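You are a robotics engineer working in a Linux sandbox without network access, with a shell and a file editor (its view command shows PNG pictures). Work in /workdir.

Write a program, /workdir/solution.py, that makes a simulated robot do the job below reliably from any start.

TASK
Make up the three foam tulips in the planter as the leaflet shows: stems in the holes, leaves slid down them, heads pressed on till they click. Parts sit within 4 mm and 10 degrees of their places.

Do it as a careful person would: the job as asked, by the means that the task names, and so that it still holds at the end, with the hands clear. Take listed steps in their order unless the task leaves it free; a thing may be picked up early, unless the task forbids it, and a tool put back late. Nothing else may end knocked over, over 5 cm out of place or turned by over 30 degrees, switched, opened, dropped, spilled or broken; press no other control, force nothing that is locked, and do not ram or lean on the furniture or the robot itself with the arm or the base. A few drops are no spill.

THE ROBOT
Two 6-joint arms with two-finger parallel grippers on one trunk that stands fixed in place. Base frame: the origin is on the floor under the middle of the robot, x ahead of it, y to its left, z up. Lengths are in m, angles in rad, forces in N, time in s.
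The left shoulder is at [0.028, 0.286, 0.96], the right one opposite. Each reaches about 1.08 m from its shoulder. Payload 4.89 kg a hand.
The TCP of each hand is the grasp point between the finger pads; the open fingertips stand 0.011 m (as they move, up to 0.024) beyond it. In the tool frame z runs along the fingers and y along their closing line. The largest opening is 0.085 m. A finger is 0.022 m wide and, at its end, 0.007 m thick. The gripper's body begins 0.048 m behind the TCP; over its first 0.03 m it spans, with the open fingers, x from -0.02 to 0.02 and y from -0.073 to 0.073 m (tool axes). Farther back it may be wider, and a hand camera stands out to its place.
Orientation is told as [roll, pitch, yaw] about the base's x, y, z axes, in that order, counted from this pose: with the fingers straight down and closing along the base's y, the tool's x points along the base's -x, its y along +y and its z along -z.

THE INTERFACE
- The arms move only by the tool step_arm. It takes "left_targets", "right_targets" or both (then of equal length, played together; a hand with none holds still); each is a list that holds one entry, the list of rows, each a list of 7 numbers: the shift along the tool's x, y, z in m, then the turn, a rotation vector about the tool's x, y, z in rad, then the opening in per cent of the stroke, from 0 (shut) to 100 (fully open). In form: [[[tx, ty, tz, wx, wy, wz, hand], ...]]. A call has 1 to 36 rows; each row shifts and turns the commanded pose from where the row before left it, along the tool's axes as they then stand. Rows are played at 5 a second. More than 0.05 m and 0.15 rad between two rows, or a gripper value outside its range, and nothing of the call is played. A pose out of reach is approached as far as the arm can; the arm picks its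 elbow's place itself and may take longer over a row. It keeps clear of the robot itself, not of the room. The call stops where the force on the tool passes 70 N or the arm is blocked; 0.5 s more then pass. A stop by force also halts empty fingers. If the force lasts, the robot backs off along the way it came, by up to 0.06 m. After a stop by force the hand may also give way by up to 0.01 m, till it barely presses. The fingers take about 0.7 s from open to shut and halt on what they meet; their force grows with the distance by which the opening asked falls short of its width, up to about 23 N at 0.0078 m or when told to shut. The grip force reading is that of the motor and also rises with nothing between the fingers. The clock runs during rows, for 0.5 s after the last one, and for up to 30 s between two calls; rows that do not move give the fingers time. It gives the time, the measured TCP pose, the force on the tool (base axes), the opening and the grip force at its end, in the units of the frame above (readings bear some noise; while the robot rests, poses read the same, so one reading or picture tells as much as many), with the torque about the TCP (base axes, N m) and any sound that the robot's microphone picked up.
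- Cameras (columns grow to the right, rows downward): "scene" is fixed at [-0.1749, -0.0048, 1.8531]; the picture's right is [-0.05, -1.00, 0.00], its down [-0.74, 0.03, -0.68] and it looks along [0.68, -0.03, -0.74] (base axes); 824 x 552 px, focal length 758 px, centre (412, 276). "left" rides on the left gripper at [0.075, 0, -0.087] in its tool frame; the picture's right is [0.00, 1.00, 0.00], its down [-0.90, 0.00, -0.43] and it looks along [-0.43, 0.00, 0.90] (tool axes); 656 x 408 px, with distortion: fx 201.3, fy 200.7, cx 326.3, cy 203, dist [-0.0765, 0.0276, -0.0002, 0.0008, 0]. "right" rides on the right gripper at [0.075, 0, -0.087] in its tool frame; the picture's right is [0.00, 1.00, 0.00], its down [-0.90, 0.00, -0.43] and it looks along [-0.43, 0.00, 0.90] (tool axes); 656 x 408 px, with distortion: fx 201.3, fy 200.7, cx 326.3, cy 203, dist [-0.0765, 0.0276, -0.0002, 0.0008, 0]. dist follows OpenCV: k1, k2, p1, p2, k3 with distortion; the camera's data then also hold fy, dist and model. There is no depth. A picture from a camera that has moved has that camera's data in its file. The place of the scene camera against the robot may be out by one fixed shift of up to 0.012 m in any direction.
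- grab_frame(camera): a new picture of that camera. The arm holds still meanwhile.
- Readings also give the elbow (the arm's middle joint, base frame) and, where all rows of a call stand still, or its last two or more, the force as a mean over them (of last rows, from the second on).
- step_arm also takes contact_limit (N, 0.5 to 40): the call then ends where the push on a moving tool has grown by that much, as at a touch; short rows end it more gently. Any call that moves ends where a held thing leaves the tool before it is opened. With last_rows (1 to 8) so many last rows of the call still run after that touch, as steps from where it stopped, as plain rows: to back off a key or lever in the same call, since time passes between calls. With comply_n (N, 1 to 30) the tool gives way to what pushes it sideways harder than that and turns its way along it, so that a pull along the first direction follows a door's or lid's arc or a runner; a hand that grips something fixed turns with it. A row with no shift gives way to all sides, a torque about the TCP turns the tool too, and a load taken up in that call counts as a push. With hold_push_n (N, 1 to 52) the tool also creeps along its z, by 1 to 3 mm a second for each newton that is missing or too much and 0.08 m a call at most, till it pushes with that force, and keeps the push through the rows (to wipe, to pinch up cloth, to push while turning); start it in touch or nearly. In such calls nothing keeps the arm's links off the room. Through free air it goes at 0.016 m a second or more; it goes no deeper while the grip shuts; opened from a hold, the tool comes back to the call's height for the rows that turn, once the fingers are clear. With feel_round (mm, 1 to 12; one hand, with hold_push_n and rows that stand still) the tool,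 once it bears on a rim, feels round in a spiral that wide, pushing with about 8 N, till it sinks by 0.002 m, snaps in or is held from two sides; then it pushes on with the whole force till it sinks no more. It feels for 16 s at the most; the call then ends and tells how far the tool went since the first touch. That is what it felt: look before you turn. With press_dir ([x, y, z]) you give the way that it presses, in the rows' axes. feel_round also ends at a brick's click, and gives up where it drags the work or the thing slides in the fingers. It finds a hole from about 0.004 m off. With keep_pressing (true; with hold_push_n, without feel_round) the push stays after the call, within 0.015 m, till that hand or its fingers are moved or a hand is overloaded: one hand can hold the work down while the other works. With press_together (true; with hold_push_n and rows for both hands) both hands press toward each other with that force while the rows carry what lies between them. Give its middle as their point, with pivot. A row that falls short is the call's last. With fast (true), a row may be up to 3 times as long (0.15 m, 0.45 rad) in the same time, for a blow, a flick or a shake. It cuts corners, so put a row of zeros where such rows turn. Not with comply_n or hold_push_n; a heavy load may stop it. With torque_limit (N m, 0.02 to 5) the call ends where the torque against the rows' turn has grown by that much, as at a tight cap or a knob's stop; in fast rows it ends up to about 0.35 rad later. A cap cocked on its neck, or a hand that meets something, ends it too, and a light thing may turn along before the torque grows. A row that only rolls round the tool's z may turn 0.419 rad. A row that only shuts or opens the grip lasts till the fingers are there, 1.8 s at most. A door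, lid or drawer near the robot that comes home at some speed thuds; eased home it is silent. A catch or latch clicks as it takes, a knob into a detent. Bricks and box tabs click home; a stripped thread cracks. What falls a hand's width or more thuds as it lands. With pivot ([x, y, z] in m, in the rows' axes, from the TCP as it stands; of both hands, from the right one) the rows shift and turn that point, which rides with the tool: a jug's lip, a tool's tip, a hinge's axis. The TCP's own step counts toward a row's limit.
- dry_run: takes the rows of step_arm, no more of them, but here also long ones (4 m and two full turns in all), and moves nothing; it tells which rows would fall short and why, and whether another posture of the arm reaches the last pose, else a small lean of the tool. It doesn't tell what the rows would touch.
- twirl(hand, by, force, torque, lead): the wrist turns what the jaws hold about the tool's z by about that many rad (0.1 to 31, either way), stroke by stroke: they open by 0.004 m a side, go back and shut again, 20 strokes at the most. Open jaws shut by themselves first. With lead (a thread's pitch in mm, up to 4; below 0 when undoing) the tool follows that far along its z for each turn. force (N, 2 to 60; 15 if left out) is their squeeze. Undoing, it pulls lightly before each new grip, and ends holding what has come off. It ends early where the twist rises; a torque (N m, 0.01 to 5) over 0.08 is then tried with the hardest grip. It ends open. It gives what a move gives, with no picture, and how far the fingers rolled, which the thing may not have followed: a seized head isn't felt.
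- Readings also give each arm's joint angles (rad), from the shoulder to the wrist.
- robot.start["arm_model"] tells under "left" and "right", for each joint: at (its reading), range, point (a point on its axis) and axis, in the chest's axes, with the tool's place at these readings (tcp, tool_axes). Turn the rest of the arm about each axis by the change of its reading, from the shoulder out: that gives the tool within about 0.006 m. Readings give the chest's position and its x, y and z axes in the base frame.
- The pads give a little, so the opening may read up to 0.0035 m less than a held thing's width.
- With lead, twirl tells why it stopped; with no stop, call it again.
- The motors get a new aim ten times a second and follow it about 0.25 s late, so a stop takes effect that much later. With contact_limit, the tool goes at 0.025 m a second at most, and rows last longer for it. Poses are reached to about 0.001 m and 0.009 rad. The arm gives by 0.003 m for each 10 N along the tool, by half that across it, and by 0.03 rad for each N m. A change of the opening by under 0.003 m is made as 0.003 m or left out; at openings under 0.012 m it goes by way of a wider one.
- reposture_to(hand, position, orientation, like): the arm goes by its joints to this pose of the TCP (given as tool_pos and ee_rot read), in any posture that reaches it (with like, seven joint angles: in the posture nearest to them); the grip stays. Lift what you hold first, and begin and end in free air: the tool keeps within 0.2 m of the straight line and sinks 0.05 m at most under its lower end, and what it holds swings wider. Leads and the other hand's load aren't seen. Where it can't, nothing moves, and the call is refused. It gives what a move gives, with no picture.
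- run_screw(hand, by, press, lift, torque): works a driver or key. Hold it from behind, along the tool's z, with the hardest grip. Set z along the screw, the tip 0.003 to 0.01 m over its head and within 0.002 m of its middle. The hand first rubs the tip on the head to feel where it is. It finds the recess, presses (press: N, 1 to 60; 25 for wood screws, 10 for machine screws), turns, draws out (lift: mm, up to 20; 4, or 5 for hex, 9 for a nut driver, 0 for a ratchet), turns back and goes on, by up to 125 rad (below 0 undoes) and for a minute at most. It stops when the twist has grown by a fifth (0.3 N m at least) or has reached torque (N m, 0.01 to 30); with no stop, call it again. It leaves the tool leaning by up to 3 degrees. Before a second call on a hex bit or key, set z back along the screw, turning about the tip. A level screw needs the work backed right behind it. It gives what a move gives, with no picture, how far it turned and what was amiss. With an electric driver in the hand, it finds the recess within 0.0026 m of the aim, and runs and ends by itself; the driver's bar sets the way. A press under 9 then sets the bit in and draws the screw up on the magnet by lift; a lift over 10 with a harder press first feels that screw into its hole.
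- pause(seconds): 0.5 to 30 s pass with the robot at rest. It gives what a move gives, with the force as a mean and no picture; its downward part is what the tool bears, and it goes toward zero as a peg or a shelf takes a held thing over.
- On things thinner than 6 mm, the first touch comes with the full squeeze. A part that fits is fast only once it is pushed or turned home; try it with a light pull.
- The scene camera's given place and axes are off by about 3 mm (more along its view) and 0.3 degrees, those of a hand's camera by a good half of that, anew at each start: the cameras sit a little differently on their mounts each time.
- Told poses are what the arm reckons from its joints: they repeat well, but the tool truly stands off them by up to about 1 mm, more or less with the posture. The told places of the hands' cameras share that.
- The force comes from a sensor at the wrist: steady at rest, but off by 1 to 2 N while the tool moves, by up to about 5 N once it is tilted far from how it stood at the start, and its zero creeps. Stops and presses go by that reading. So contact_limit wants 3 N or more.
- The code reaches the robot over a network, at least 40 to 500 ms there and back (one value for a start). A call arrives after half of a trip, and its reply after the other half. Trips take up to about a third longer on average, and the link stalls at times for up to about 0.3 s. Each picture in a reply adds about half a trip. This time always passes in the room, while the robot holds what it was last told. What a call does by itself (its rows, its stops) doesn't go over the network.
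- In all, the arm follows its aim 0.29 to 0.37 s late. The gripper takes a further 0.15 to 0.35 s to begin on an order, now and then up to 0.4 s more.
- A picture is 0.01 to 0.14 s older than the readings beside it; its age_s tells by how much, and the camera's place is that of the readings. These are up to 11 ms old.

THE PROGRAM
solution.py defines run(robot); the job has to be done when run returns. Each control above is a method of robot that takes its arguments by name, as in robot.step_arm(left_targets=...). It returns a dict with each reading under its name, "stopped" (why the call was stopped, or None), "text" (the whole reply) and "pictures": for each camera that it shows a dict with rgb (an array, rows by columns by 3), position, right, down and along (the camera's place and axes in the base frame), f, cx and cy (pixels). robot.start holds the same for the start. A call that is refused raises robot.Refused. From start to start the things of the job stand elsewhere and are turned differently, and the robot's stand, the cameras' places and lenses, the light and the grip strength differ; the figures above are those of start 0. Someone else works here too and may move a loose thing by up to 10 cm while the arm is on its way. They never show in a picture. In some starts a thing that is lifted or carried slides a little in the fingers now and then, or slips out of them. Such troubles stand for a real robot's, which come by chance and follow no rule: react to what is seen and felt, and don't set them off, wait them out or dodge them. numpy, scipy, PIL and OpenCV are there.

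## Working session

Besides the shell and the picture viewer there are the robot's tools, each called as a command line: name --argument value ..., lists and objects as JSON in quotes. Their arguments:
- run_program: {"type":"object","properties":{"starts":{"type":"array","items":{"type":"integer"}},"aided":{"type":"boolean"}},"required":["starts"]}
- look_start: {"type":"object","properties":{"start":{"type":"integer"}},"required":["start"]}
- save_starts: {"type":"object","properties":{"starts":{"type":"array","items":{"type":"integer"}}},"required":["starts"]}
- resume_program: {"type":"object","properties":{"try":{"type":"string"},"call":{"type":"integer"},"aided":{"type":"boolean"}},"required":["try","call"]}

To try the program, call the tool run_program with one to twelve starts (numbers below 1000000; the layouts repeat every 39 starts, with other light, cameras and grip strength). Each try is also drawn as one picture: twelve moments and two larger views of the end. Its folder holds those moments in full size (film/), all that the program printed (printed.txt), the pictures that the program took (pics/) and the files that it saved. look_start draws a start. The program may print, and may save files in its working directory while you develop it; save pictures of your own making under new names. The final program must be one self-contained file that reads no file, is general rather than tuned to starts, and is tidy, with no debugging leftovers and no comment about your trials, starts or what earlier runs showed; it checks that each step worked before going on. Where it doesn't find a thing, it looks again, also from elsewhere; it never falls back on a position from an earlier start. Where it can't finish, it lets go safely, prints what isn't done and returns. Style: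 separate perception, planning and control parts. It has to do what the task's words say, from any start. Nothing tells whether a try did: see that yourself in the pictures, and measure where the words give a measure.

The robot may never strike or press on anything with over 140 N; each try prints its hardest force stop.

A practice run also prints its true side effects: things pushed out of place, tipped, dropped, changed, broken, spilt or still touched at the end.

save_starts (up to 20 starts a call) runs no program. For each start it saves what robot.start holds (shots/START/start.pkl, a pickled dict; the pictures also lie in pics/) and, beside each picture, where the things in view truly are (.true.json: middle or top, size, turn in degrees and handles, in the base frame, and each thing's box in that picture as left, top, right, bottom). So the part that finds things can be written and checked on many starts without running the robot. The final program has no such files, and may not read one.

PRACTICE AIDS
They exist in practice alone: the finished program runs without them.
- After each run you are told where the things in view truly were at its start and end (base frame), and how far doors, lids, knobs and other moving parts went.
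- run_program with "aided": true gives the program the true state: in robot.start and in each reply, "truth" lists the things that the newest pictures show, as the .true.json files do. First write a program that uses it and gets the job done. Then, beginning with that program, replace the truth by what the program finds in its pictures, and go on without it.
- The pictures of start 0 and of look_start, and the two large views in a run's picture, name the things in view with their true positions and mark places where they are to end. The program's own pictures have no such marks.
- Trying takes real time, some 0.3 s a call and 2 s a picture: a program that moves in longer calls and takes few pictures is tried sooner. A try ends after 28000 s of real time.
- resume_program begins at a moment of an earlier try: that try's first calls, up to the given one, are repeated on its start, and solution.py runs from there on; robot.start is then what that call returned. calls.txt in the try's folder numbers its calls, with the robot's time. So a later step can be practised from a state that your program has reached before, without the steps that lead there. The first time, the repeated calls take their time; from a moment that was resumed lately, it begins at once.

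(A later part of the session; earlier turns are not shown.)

View /workdir/runs/027_start170/film.png

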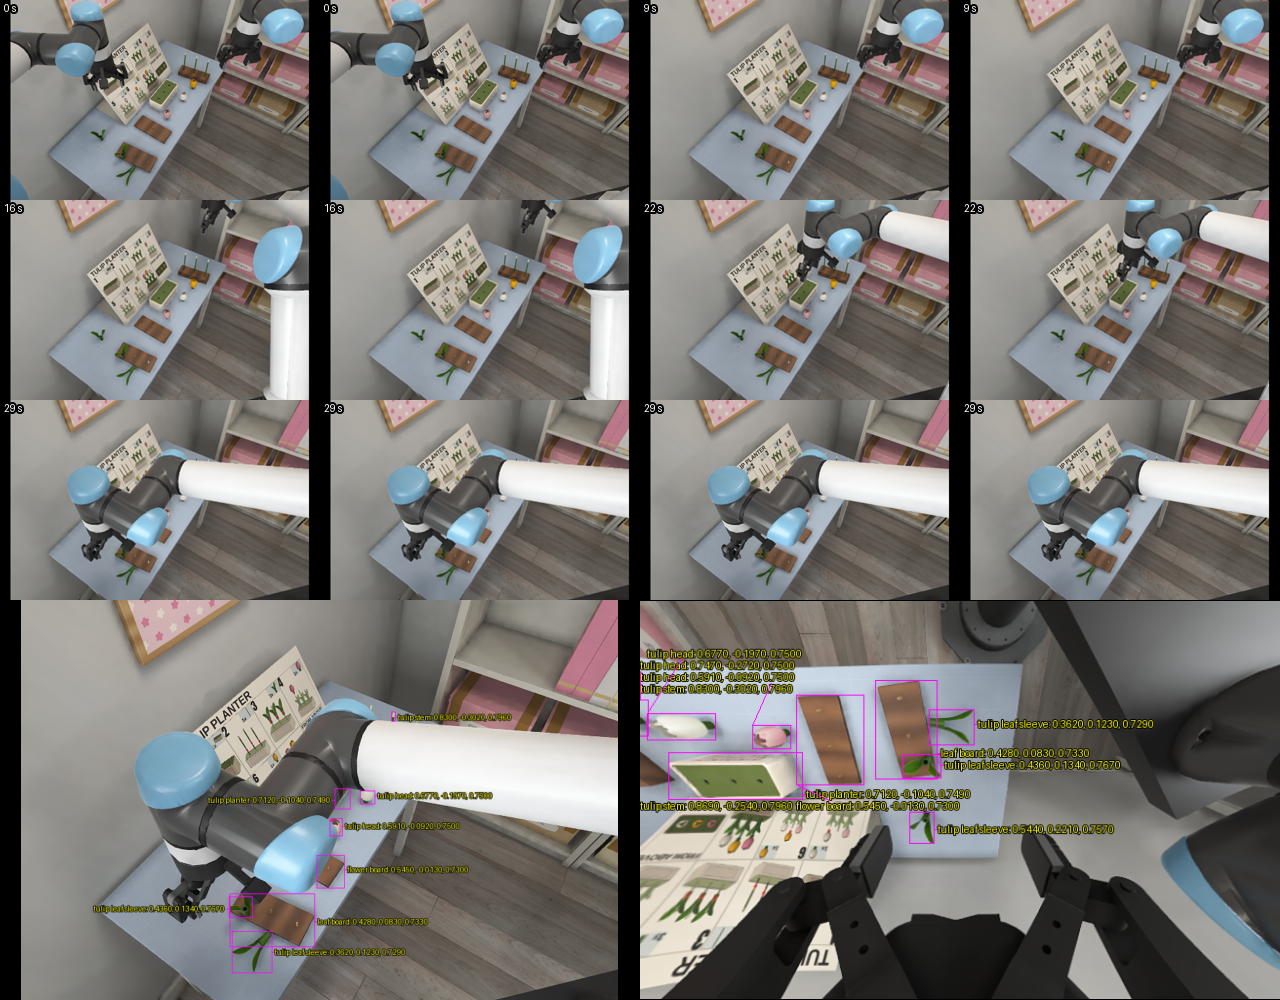

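```bash
cd /workdir; cat src/6_job.py; free -m
```

```text
# =============================================================================
# The job
# =============================================================================

CRAMPED = 9                 # the cost of a plan from which on it is better to make room first
PATIENCE = 14               # how many actions in a row may bring no progress
LEAF_TOLERANCE = 5.5 * DEG  # errors beyond these two are corrected
HEAD_TOLERANCE = 2.1 * MM
PRESSES = (26, 33, 40)      # N


class Job:
    def __init__(self, robot):
        self.robot = robot
        self.arms = [Arm(robot, side) for side in ('left', 'right')]
        self.scene = Camera()
        self.bench = self.arm = self.planner = None
        self.pending = None     # the step whose part is thought to be in the planter but was not seen there
        self.presses = {}       # for each head that is set on but has not clicked: the forces left to try
        self.trued = False      # whether the tulips have been set right since a part was last added
        self.doubted = False    # whether the planter has been looked for anew since then
        self.idle = 0           # how many actions there have been since then
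        self.scans = 0

    # --- Getting about ---------------------------------------------------------------------------

    def use(self, arm):
        """Makes `arm` the working one and parks the other."""
        other, = (each for each in self.arms if each is not arm)
        self.arm, self.planner = other, Planner(other, arm, self.bench)
        self.park()
        self.arm, self.planner = arm, Planner(arm, other, self.bench)

    def park(self):
        """Takes the working arm as far out of the way as it can go."""
        model = self.arm.model
        with contextlib.suppress(Setback):
            self.travel(model.tools(model.parked[None])[0], model.parked)

    def travel(self, goal, joints=None):
        legs = self.planner.route(goal, joints)
        if legs is None and self.bench.surveyed and self.look_at_planter([(0, 0.35, -1)], distance=0.39):
            legs = self.planner.route(goal, joints)
        if legs is None:
            raise Setback('there is no free way')
        self.arm.follow(legs)

    def set_fingers(self, opening):
        """Sets the empty fingers, first drawing them back from anything that they would meet."""
        arm = self.arm
        if opening != arm.opening:
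            tool = self.planner.finger_room(opening)
            if norm(origin(tool) - origin(arm.tool)) > 1 * MM:
                log('  ROOM', norm(origin(tool) - origin(arm.tool)) / MM) #DEBUG
                arm.move(tool)
            arm.grip(opening)
            if arm.gap > opening + 4 * MM:
                arm.release(STROKE)
                raise Setback('something came between the fingers')

    def look(self):
        """A view from the working hand, whose load is checked in it."""
        arm, picture = self.arm, self.arm.take_picture()
        if arm.load is None:
            return arm.view(picture)
        self.track(arm.view(picture))
        return arm.view(picture, arm.held)

    def look_at(self, target, distance, toward, facing=None):
        """A list with one view of the target, or with none if the hand cannot get there."""
        for goal in self.planner.viewpoints(target, distance, toward, facing):
            legs = self.planner.route(goal)
            if legs:
                self.arm.follow(legs)
                return [self.look()]
        return []

    def look_at_planter(self, directions, height=0, distance=0.21):
        middle = hole_pose(self.bench.planter.place, 1) @ rise(height)
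        return [view for toward in directions
                for view in self.look_at(origin(middle), distance, middle[:3, :3] @ toward)]

    # --- Finding things --------------------------------------------------------------------------

    def find_bench(self):
        """Finds the planter, the table and the leaflet, raising the hands for new pictures if need be."""
        pictures = self.robot.start['pictures']
        for _ in range(4):
            views = [View(pictures['scene'], self.scene)] + [arm.view(pictures[arm.side]) for arm in self.arms]
            planter, score = find_planter(views, (0.6, 0), 1.0)
            if score > 0.45:
                break
            for arm in self.arms:
                arm.move(pose([-0.03, 0.08 if arm.side == 'left' else -0.08, 0.06]) @ arm.tool)
            pictures = {name: self.robot.grab_frame(camera=name)['pictures'][name] for name in pictures}
        else:
            raise Setback('the planter is not to be seen')
        learn_cast(views, origin(planter), 0.2)
        table = find_table(views, planter)
        if planter[:3, 1] @ table[:3, 1] < 0:
            planter = planter @ spin(np.pi)
        self.bench = Bench(table, find_leaflet(views, table), planter)
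        log('bench', score, self.bench.planter, self.bench.leaflet) #DEBUG
        middle = origin(planter) + 0.1 * table[:3, 0]
        self.use(min(self.arms, key=lambda arm: norm(arm.model.points[0] - middle)))

    def scan(self):
        """Views all along the table, each time from another side."""
        table, slant = self.bench.table.place, (0, 0.35, -0.35)[self.scans % 3]
        self.scans += 1
        return [view for along in (0.33, 0.155, -0.02, -0.195, -0.37)
                for view in self.look_at(origin(table @ pose([along + slant / 10, -0.05, 0])), 0.39,
                                         table[:3, :3] @ (slant, 0.35, -1), heading(table) + np.pi / 2)]

    def locate_planter(self, views):
        """Finds the planter anew if it is not where it was, and measures it. Returns close views of it."""
        bench = self.bench
        planter, quality = fit_planter(views, bench.planter.place, bench.fitted.values())
        if quality < 0.5:
            planter, _ = find_planter(views, origin(bench.planter.place), 0.3, [bench.leaflet])
            if planter[:3, 0] @ bench.planter.place[:3, 0] < 0:
                planter = planter @ spin(np.pi)
            bench.move_planter(planter)
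            planter, quality = fit_planter(views, planter, bench.fitted.values())
        log('planter q', quality) #DEBUG
        if quality < 0.35:
            raise Setback('the planter is not to be seen')
        bench.move_planter(planter)
        close = self.look_at_planter([(0.45, 0, -1), (0, 0.8, -1), (0, 0.2, -1), (-0.45, 0, -1)])
        if not self.arm.calibrated:
            learn_cast(views + close, origin(planter), 0.2)
            marks = hole_marks(views + close, planter, [bench.leaflet, *bench.fitted.values()])
            if len(marks) < 6:
                raise Setback('the holes are not to be seen')
            bench.move_planter(calibrate(views + close, planter, marks))
            self.arm.calibrated = True
            log('planter', len(close), len(marks), origin(self.arm.camera.seat) / MM, turn_of(self.arm.camera.seat) / DEG) #DEBUG
        else:
            self.check_planter(close)
        log('planter', bench.planter) #DEBUG
        return close

    def check_planter(self, views):
        """Makes sure that the planter is where it was, and follows it if it has been nudged."""
        bench = self.bench
        if all(presence(view, bench.planter, []) is None for view in views):
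            return
        planter, quality = fit_planter(views, bench.planter.place, bench.fitted.values())
        change = inv(bench.planter.place) @ planter
        log('  planter', quality, origin(change) / MM, heading(change) / DEG) #DEBUG
        if quality < 0.62 and not self.doubted:
            self.doubted = True
            raise Setback('the planter may have been moved')
        if quality > 0.55 and (norm(origin(change)) > 1.5 * MM or abs(heading(change)) > 1.2 * DEG):
            bench.move_planter(planter)

    def face_planter(self, views):
        """Settles which side of the planter is its front, by the print on it."""
        bench = self.bench
        for toward in (None, (0, -0.9, -1), (0.5, 1, -1), (-0.5, 1, -1)):
            views = views + self.look_at_planter([toward] if toward else [])
            for turn in (0, np.pi):
                side = bench.planter.place @ spin(turn)
                printed = print_on_side(views, side, [bench.leaflet])
                if printed is not None:
                    log('print', turn, printed) #DEBUG
                    bench.move_planter(side if printed > 0.02 else side @ spin(np.pi))
                    return
        raise Setback("the planter's sides are not to be seen")

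    def survey(self):
        """Finds where everything is."""
        arm, bench = self.arm, self.bench
        if arm.load is None:
            self.set_fingers(STROKE)
        views = self.scan()
        if not bench.surveyed:
            bench.leaflet.place = find_leaflet(views, bench.table.place)
        close = self.locate_planter(views)
        views += close
        if not bench.surveyed:
            bench.leaflet.place = find_leaflet(views, bench.table.place)
            self.face_planter(views)
        if self.pending and arm.load is None:
            self.confirm(close)
        self.check_holes(close)
        bench.holders, bench.loose = [], []
        bench.holders = find_holders(views, bench.table.place, bench.things())
        self.take_stock(views, PARTS)
        bench.surveyed = True
        fallen = [part for part in bench.loose if is_lying(part.place)]
        for part, side in itertools.product(fallen, (-0.5, 0.5)):
            views += self.look_at(part.middle, 0.2, bench.table.place[:3, :3] @ (side, 0.3, -1))
        self.take_stock(views, [part.name for part in fallen])
        log('stock', *bench.holders, *bench.loose) #DEBUG

    def take_stock(self, views, names):
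        """Finds the loose parts of these kinds, the plainest ones first."""
        bench, load = self.bench, self.arm.load
        bench.loose = [part for part in bench.loose if part.name not in names]
        for name in filter(names.__contains__, ('yellow', 'pink', 'white', 'leaf', 'stem')):
            count = len(bench.wanted(name)) - bool(load and load.name == name)
            bench.loose += find_parts(name, views, bench.things(), bench.table, bench.on_table, count)

    def measure(self, views, step):
        """Measures the part of a step in the planter. Returns it, or None if it does not show there."""
        bench, (name, hole) = self.bench, step
        known, place = bench.fitted.get(step), bench.seat(*step)
        if known:
            place = rise(origin(place)[2] - origin(known.place)[2]) @ known.place
        part, others = Thing(name, PARTS[name], place), bench.things([known])
        part.place, quality = fit_planted(views, part, hole_pose(bench.planter.place, hole), others)
        shares = [share for view in views for share in [presence(view, part, others)] if share is not None]
        log('  measure', step, quality, np.array(shares), part, 'off', bench.error(part, hole)[0] / MM, bench.error(part, hole)[1] / DEG) #DEBUG
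        return part if quality > 0.35 and np.mean(shares or [1]) > 0.5 else None

    def check_holes(self, views):
        """Strikes off any tulip of which nothing shows in its hole any more."""
        for hole in range(3):
            steps = [step for step in self.bench.fitted if step[1] == hole]
            if len(views) > 2 and not any(self.measure(views, step) for step in reversed(steps)):
                for step in steps:
                    del self.bench.fitted[step]
                    self.presses.pop(step, None)

    def confirm(self, views):
        """Counts the pending step as done if its part shows in its place."""
        part = self.measure(views, self.pending)
        if part:
            self.bench.fitted[self.pending], self.pending = part, None
            self.trued = self.doubted = False
        return part is not None

    # --- Picking up and setting down -------------------------------------------------------------

    def come_to(self, part, tool, opening):
        """Stops the hand short of a tool pose at a loose part for a last look. Returns that pose, corrected."""
        self.set_fingers(opening)
        self.travel(tool @ rise(-STANDOFF))
        view, others, former = self.look(), self.bench.things([part]), part.place
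        part.place, quality = fit_loose(view, part, others)
        share = presence(view, part, others)
        log('  refit', quality, share, part) #DEBUG
        if quality < 0.35 or (share is not None and share < 0.2):
            raise Setback(f'the {part.name} part is no longer where it was')
        tool = part.place @ inv(former) @ tool
        self.arm.move(tool @ rise(-STANDOFF))
        return tool

    def pick(self, grasp):
        arm, bench, part = self.arm, self.bench, grasp.part
        log('PICK', part, grasp.cost, 'slant', tilt(grasp.load.place @ DOWN) / DEG, 'w', grasp.width / MM) #DEBUG
        tool = self.come_to(part, grasp.tool, opening_for(grasp.width))
        if arm.feel(tool, 5, 5 * MM) and norm(origin(arm.tool) - origin(tool)) > 3 * MM:
            bench.misses.append(tool)
            arm.move(tool @ rise(-STANDOFF))
            raise Setback(f'something is in the way of the {part.name} part')
        arm.line_up(tool)
        arm.grip(squeeze_for(part.name, grasp.width), gently=part.name != 'stem')
        if not arm.hold():
            bench.misses.append(tool)
            arm.release(opening_for(grasp.width))
            raise Setback(f'the fingers missed the {part.name} part')
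        arm.load = Grasp(0, part, arm.tool, grasp.width).load
        # As they close, the fingers draw the part to their middle.
        arm.load.place[1, 3] = arm.load.expected[1, 3] = (inv(tool) @ part.place)[1, 3]
        bench.loose.remove(part)
        arm.feel(rise(30 * MM) @ tool, 8, 3 * MM)
        arm.move(rise(75 * MM) @ tool)
        self.look()

    def track(self, view):
        """Measures how the load sits in the fingers. It may have slid down at any time since the last look."""
        arm, load = self.arm, self.arm.load
        former_down = arm.tool[:3, :3] @ load.down
        expected = Thing(load.name, load.shape, arm.tool @ load.expected)
        place, quality = fit_held(view, expected, arm.gap, [-Z, former_down][:1 + (former_down[2] > -0.94)])
        log_held(self, view, Thing(load.name, load.shape, place), quality, None) #DEBUG
        load.place, load.down = inv(arm.tool) @ place, -arm.tool[2, :3]
        load.sure = quality > (0.18 if load.name == 'stem' else 0.33)
        # A stem's foot is easily taken for a hole or a shadow, so errors in its lean are not let add up.
        if load.name != 'stem':
            load.expected = load.place
        if not arm.hold():
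            arm.load = None
            raise Setback(f'the {load.name} part is not in the hand')

    def set_down(self):
        """Puts the load on a free part of the table, if possible where it can be taken up well."""
        arm, load, planner = self.arm, self.arm.load, self.planner
< truncated lines 291-324 >
...norm(part.middle - cramped.middle) for cramped in parts)

        near = sorted((part for part in self.bench.loose if part not in parts and distance(part) < 0.12), key=distance)
        for group in (parts, *([part] for part in near)):
            grasps = [grasp for part in group if part.name != 'stem' or is_lying(part.place)
                      for grasp in self.planner.grasps(part) + self.planner.holds(part) if grasp.cost < limit]
            for grasp in sorted(grasps, key=lambda grasp: grasp.cost)[:8]:
                if self.planner.can_come_to(grasp):
                    self.pick(grasp)
                    self.set_down()
                    return True
        return np.isinf(limit) and any(self.nudge(part) for part in parts if is_lying(part.place))

    # --- Fitting ---------------------------------------------------------------------------------

    def find_socket(self, views, hole):
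        """Measures where the load is to enter. Returns that pose, and whether the socket itself was seen."""
        bench, name = self.bench, self.arm.load.name
        if tilt(self.arm.tool @ DOWN) < 35 * DEG:
            self.check_planter(views[-1:])
        mouth = hole_pose(bench.planter.place, hole)
        if name == 'stem':
            spots = [find_hole(view, mouth, bench.fitted.values()) for view in views]
            spots = [spot for spot in spots if spot is not None]
            log('  hole', *[(spot - origin(mouth)) / MM for spot in spots]) #DEBUG
            return at(spots[-1] + 2 * MM * Z, mouth) if spots else mouth, bool(spots)
        stem = bench.fitted['stem', hole]
        place, quality = fit_planted(views, stem, mouth, bench.things([stem]))
        stem.place = place if quality > 0.25 else stem.place
        log('  stem', quality, stem) #DEBUG
        return bench.socket(name, hole)[0], quality > 0.25

    def gauge(self, socket):
        """Learns how far a held stem has slid, by drawing it up and setting its foot on the soil beside the hole."""
        arm, load = self.arm, self.arm.load
        foot = at(origin(socket) - 10 * MM * self.bench.table.place[:3, 1], arm.held.place)
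        tool = foot @ inv(load.place)
        arm.feel(rise(35 * MM + max(origin(tool)[2] - origin(arm.tool)[2], 0)) @ arm.tool, 15, 4 * MM)
        arm.feel(at([*origin(tool)[:2], origin(arm.tool)[2]], tool), 6, 4 * MM)
        if arm.feel(rise(-8 * MM) @ tool, step=3 * MM):
            log('  GAUGE', (origin(arm.tool) - origin(tool)) / MM) #DEBUG
            load.place = load.expected = load.expected @ rise(origin(tool)[2] - origin(arm.tool)[2])

    def bring_home(self, hole, socket, turn):
        """Takes a load that has entered its socket the rest of the way. Returns whether it got there.

        A stem has to meet the hole's floor, and a head the stem's tip. A leaf slides home by itself.
        """
        arm, load = self.arm, self.arm.load
        _, depth = self.bench.socket(load.name, hole)
        if load.name != 'stem':
            socket = at(origin(self.bench.seat('stem', hole) @ rise(STEM_LENGTH)), socket)
        home = socket @ rise(-depth) @ spin(turn) @ inv(load.place)
        if load.name == 'stem':
            arm.feel(rise(6 * MM) @ home, 6, 4 * MM)
        borne = arm.feel(home if load.name == 'leaf' else rise(-9 * MM) @ home, 4, 1.5 * MM)
        reached = (origin(socket) - origin(arm.held.place))[2]
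        log('  HOME', reached / MM, borne) #DEBUG
        if load.name == 'stem':
            return borne and reached > 8 * MM
        return reached > 0.6 * depth and (load.name == 'leaf' or (borne and reached < depth + 2.5 * MM))

    def enter(self, hole, turn):
        """Lines the load up over its socket and feels it in. Returns whether it went in."""
        arm, load = self.arm, self.arm.load
        socket, _ = self.bench.socket(load.name, hole)

        def over(height):
            return socket @ rise(height) @ spin(turn) @ inv(load.place)

        def reached():
            return (origin(socket) - origin(arm.held.place))[2]

        self.travel(over(HOVER + 35 * MM))
        high = self.look()
        socket, _ = self.find_socket([high], hole)
        for attempt, aside in enumerate(np.array([0, 0, 2.5, -2.5, 0, 5, -5]) * MM):
            arm.feel(over(HOVER), 6, 5 * MM)
            low = self.look()
            if not load.sure:
                return False
            socket, seen = self.find_socket([high, low], hole)
            sight = origin(arm.held.place) - origin(low.place)
            socket = pose(aside * sight * (1, 1, 0) / norm(sight[:2])) @ socket
            if not arm.feel(over(6 * MM), step=4 * MM):
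                arm.line_up(over(6 * MM), origin(load.place))
                arm.feel(over(-11 * MM))
            log('  ENTER', aside / MM, reached() / MM) #DEBUG
            if reached() > 7 * MM:
                if self.bring_home(hole, socket, turn):
                    return True
            elif load.name == 'stem' and attempt % 4 == 0:
                self.gauge(socket)
            elif reached() < -3 * MM:
                # An early touch means that the load has slid down in the fingers.
                load.place = load.expected = load.expected @ rise(reached())
            arm.feel(rise((HOVER + reached()).clip(5 * MM)) @ arm.tool, 15, 4 * MM)
            if not seen and load.name != 'stem':
                break
        return False

    def fit_load(self):
        """Brings the load to its place, or sets it down to be taken afresh."""
        arm, load, clicks = self.arm, self.arm.load, self.arm.clicks
        _, hole, turn = self.planner.placing(load)
        if hole is not None and load.sure:
            self.pending = (load.name, hole)
            try:
                entered = self.enter(hole, turn)
            except Setback:
                # A part that slips from the fingers as it enters is left where it is.
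                foot = origin(inv(self.bench.socket(*self.pending)[0]) @ arm.tool @ load.place)
                entered = arm.squeeze < 1 and foot[2] < 0 and norm(foot[:2]) < 10 * MM
                if not entered:
                    raise
            if entered:
                if load.name in HEADS and arm.clicks == clicks:
                    self.presses[self.pending] = list(PRESSES)
                arm.release(load.release)
                if not self.confirm([self.look()]):
                    arm.retake(load)
                    raise Setback(f'the {load.name} part does not show in its place')
                return
            load.failures += 1
            if load.name == 'stem' and load.failures < 3:
                raise Setback('the stem did not go in')
        self.set_down()
        self.survey()

    def fetch(self, name):
        """Picks up a part of this kind, or makes it easier to pick up."""
        parts = [part for part in self.bench.loose if part.name == name]
        if not parts:
            raise Setback(f'no {name} part is to be seen')
        cost, grasp = min(map(self.planner.plan, parts), key=first)
        if cost < CRAMPED + 2 * self.idle or not self.make_room(parts, cost - 3):
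            if np.isfinite(cost):
                self.pick(grasp)
                return
            self.use(self.planner.other)
        self.survey()

    # --- Finishing -------------------------------------------------------------------------------

    def inspect(self):
        """Measures the parts in the planter from above."""
        bench = self.bench
        views = self.look_at_planter([(0, 0.45, -1), (0.35, 0, -1), (-0.35, 0, -1)], 0.08, 0.2)
        self.check_planter(views)
        for step in list(bench.fitted):
            part = self.measure(views, step)
            if part:
                bench.fitted[step] = part
            elif step[0] != 'stem':
                del bench.fitted[step]
                self.pending = step
                raise Setback(f'the {step[0]} part no longer shows in its place')

    def turn_leaf(self, step):
        """Turns a leaf on its stem toward the way it should stand, by closing the fingers round one blade."""
        arm, leaf = self.arm, self.bench.fitted[step]
        wrong = self.bench.error(leaf, step[1])[1]
        tool = self.planner.pinch(leaf, -np.sign(wrong) * min(abs(wrong) + PINCH_PLAY, 22 * DEG))
        log('PINCH', step, None if tool is None else tilt(tool @ DOWN) / DEG) #DEBUG
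        if tool is not None:
            self.set_fingers(PINCH_OPENING)
            self.travel(tool @ rise(-50 * MM))
            if not arm.feel(tool, step=4 * MM):
                arm.line_up(tool)
                arm.grip(PINCH_GAP)
            arm.release(PINCH_OPENING)

    def press(self, step, force=None):
        """Sets the shut fingertips on a head, draws it over the middle of its hole and, if asked, presses it on."""
        arm, bench, head, clicks = self.arm, self.bench, self.bench.fitted[step], self.arm.clicks
        tool = self.planner.thumb(head)
        if tool is None:
            raise Setback(f'the {head.name} head cannot be reached')
        self.set_fingers(0)
        self.travel(rise(50 * MM) @ tool)
        view = self.look()
        self.check_planter([view])
        head.place = (self.measure([view], step) or head).place
        top, proper = [origin(place @ rise(HEAD_HEIGHT)) for place in (head.place, bench.seat(*step))]
        tool = at(top + fingertip(0) * Z, tool)
        arm.feel(rise(8 * MM) @ tool, step=4 * MM)
        arm.line_up(at([*top[:2], origin(arm.tool)[2]], tool))
        if arm.feel(rise(-6 * MM) @ tool, step=1 * MM):
            log('  TOUCH', (origin(arm.tool) - origin(tool)) / MM, 'drag', (proper - top) / MM) #DEBUG
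            # Tipped as far as it goes, a stem has its foot at the far side of the hole. Drawn a little
            # past the middle from there, it comes to rest against that side, nearly upright.
            inward, level = (proper - top)[:2] / norm((proper - top)[:2]), origin(arm.tool)[2] - 1 * MM
            for offset in [1 * MM] if force else [-HEAD_SWAYS[step[1]], 1.7 * MM]:
                arm.feel(at([*(proper[:2] + offset * inward), level], tool), 12, 1 * MM)
            if force:
                arm.feel(rise(-30 * MM) @ arm.tool, force, 1 * MM)
                log('  PRESS', force, (origin(arm.tool) - origin(tool)) / MM, arm.clicks - clicks) #DEBUG
        if force:
            self.presses[step].remove(force)
        if arm.clicks > clicks:
            self.presses.pop(step, None)
        arm.feel(rise(12 * MM) @ arm.tool, 40, 2 * MM)
        arm.move(rise(35 * MM) @ arm.tool)

    def true_up(self):
        """Turns the leaves till they stand as the leaflet shows, and sets upright any tulip that leans."""
        for ease in np.linspace(0, 1, 9):
            self.inspect()
            errors = {step: self.bench.error(part, step[1]) for step, part in self.bench.fitted.items()}
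            turned = [step for step, (_, turn) in errors.items() if step[0] == 'leaf' and abs(turn) > LEAF_TOLERANCE]
            leaning = [step for step, (shift, _) in errors.items()
                       if step[0] in HEADS and shift > HEAD_TOLERANCE + ease * MM]
            if ease == 1 or not turned + leaning:
                break
            for step in turned:
                self.turn_leaf(step)
            for step in leaning:
                self.press(step)
        self.trued = True

    # --- The whole -------------------------------------------------------------------------------

    def advance(self):
        """Does what is due next. Returns False once nothing is."""
        due = [name for name, hole in STEPS if (name, hole) not in self.bench.fitted]
        unpressed = [step for step in self.bench.fitted if self.presses.get(step)]
        if self.arm.load:
            self.fit_load()
        elif unpressed:
            self.press(unpressed[0], self.presses[unpressed[0]][0])
        elif not self.trued and set(due) in (set(HEADS), set()):
            self.true_up()
        elif due:
            self.fetch(due[0])
        else:
            return False
        return True

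    def recover(self):
        """Backs off, and takes stock of the load and the bench."""
        arm = self.arm
        arm.feel(rise(65 * MM) @ arm.tool if arm.load else arm.tool @ rise(-40 * MM), 15, 5 * MM)
        if arm.load:
            self.look()
        self.survey()

    def work(self):
        self.find_bench()
        in_doubt, most = True, 0
        while self.idle < PATIENCE:
            try:
                if in_doubt:
                    self.recover()
                in_doubt = False
                if not self.advance():
                    return
            except Setback as setback:
                print(f'Setback: {setback}')
                log('SETBACK', setback) #DEBUG
                in_doubt = True
            self.idle = 0 if len(self.bench.fitted) > most else self.idle + 1
            most = max(most, len(self.bench.fitted))
        raise Setback('no more progress is being made')

    def let_go(self):
        """Puts down what is still in the hand: on a free place if there is one, else on whatever is below."""
        arm = self.arm
        if arm.load:
            try:
                self.set_down()
            except Setback:
                arm.feel(rise(TABLE_TOP - arm.held.cloud[:, 2].min()) @ arm.tool, step=4 * MM)
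                arm.release(STROKE)

    def withdraw(self):
        arm = self.arm
        if arm:
            self.let_go()
            self.set_fingers(STROKE)
            self.park()

    def shortcomings(self):
        """What is not as the task asks."""
        for step in STEPS:
            part = self.bench and self.bench.fitted.get(step)
            label = f'the {step[0]}{" head" * (step[0] in HEADS)} of tulip {step[1] + 1}'
            if not part:
                yield f'{label} is not fitted'
                continue
            shift, turn = self.bench.error(part, step[1])
            if shift > 4 * MM:
                yield f'{label} is {shift / MM:.1f} mm from its place'
            if step[0] == 'leaf' and abs(turn) > 10 * DEG:
                yield f'{label} is turned by {abs(turn) / DEG:.0f} degrees'
            if step in self.presses:
                yield f'{label} did not click'

    def run(self):
        for stage in (self.work, self.withdraw):
            try:
                stage()
            except Setback as setback:
                print(f'Stopping: {setback}')
                log('STOP', setback) #DEBUG
            log_end(self) #DEBUG
        missing = list(self.shortcomings())
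        print(f'Not done: {"; ".join(missing)}.' if missing else 'The three tulips are made up.')


def run(robot):
    Job(robot).run()
               total        used        free      shared  buff/cache   available
Mem:            3984         362        3654          13         182        3622
Swap:              0           0           0
```

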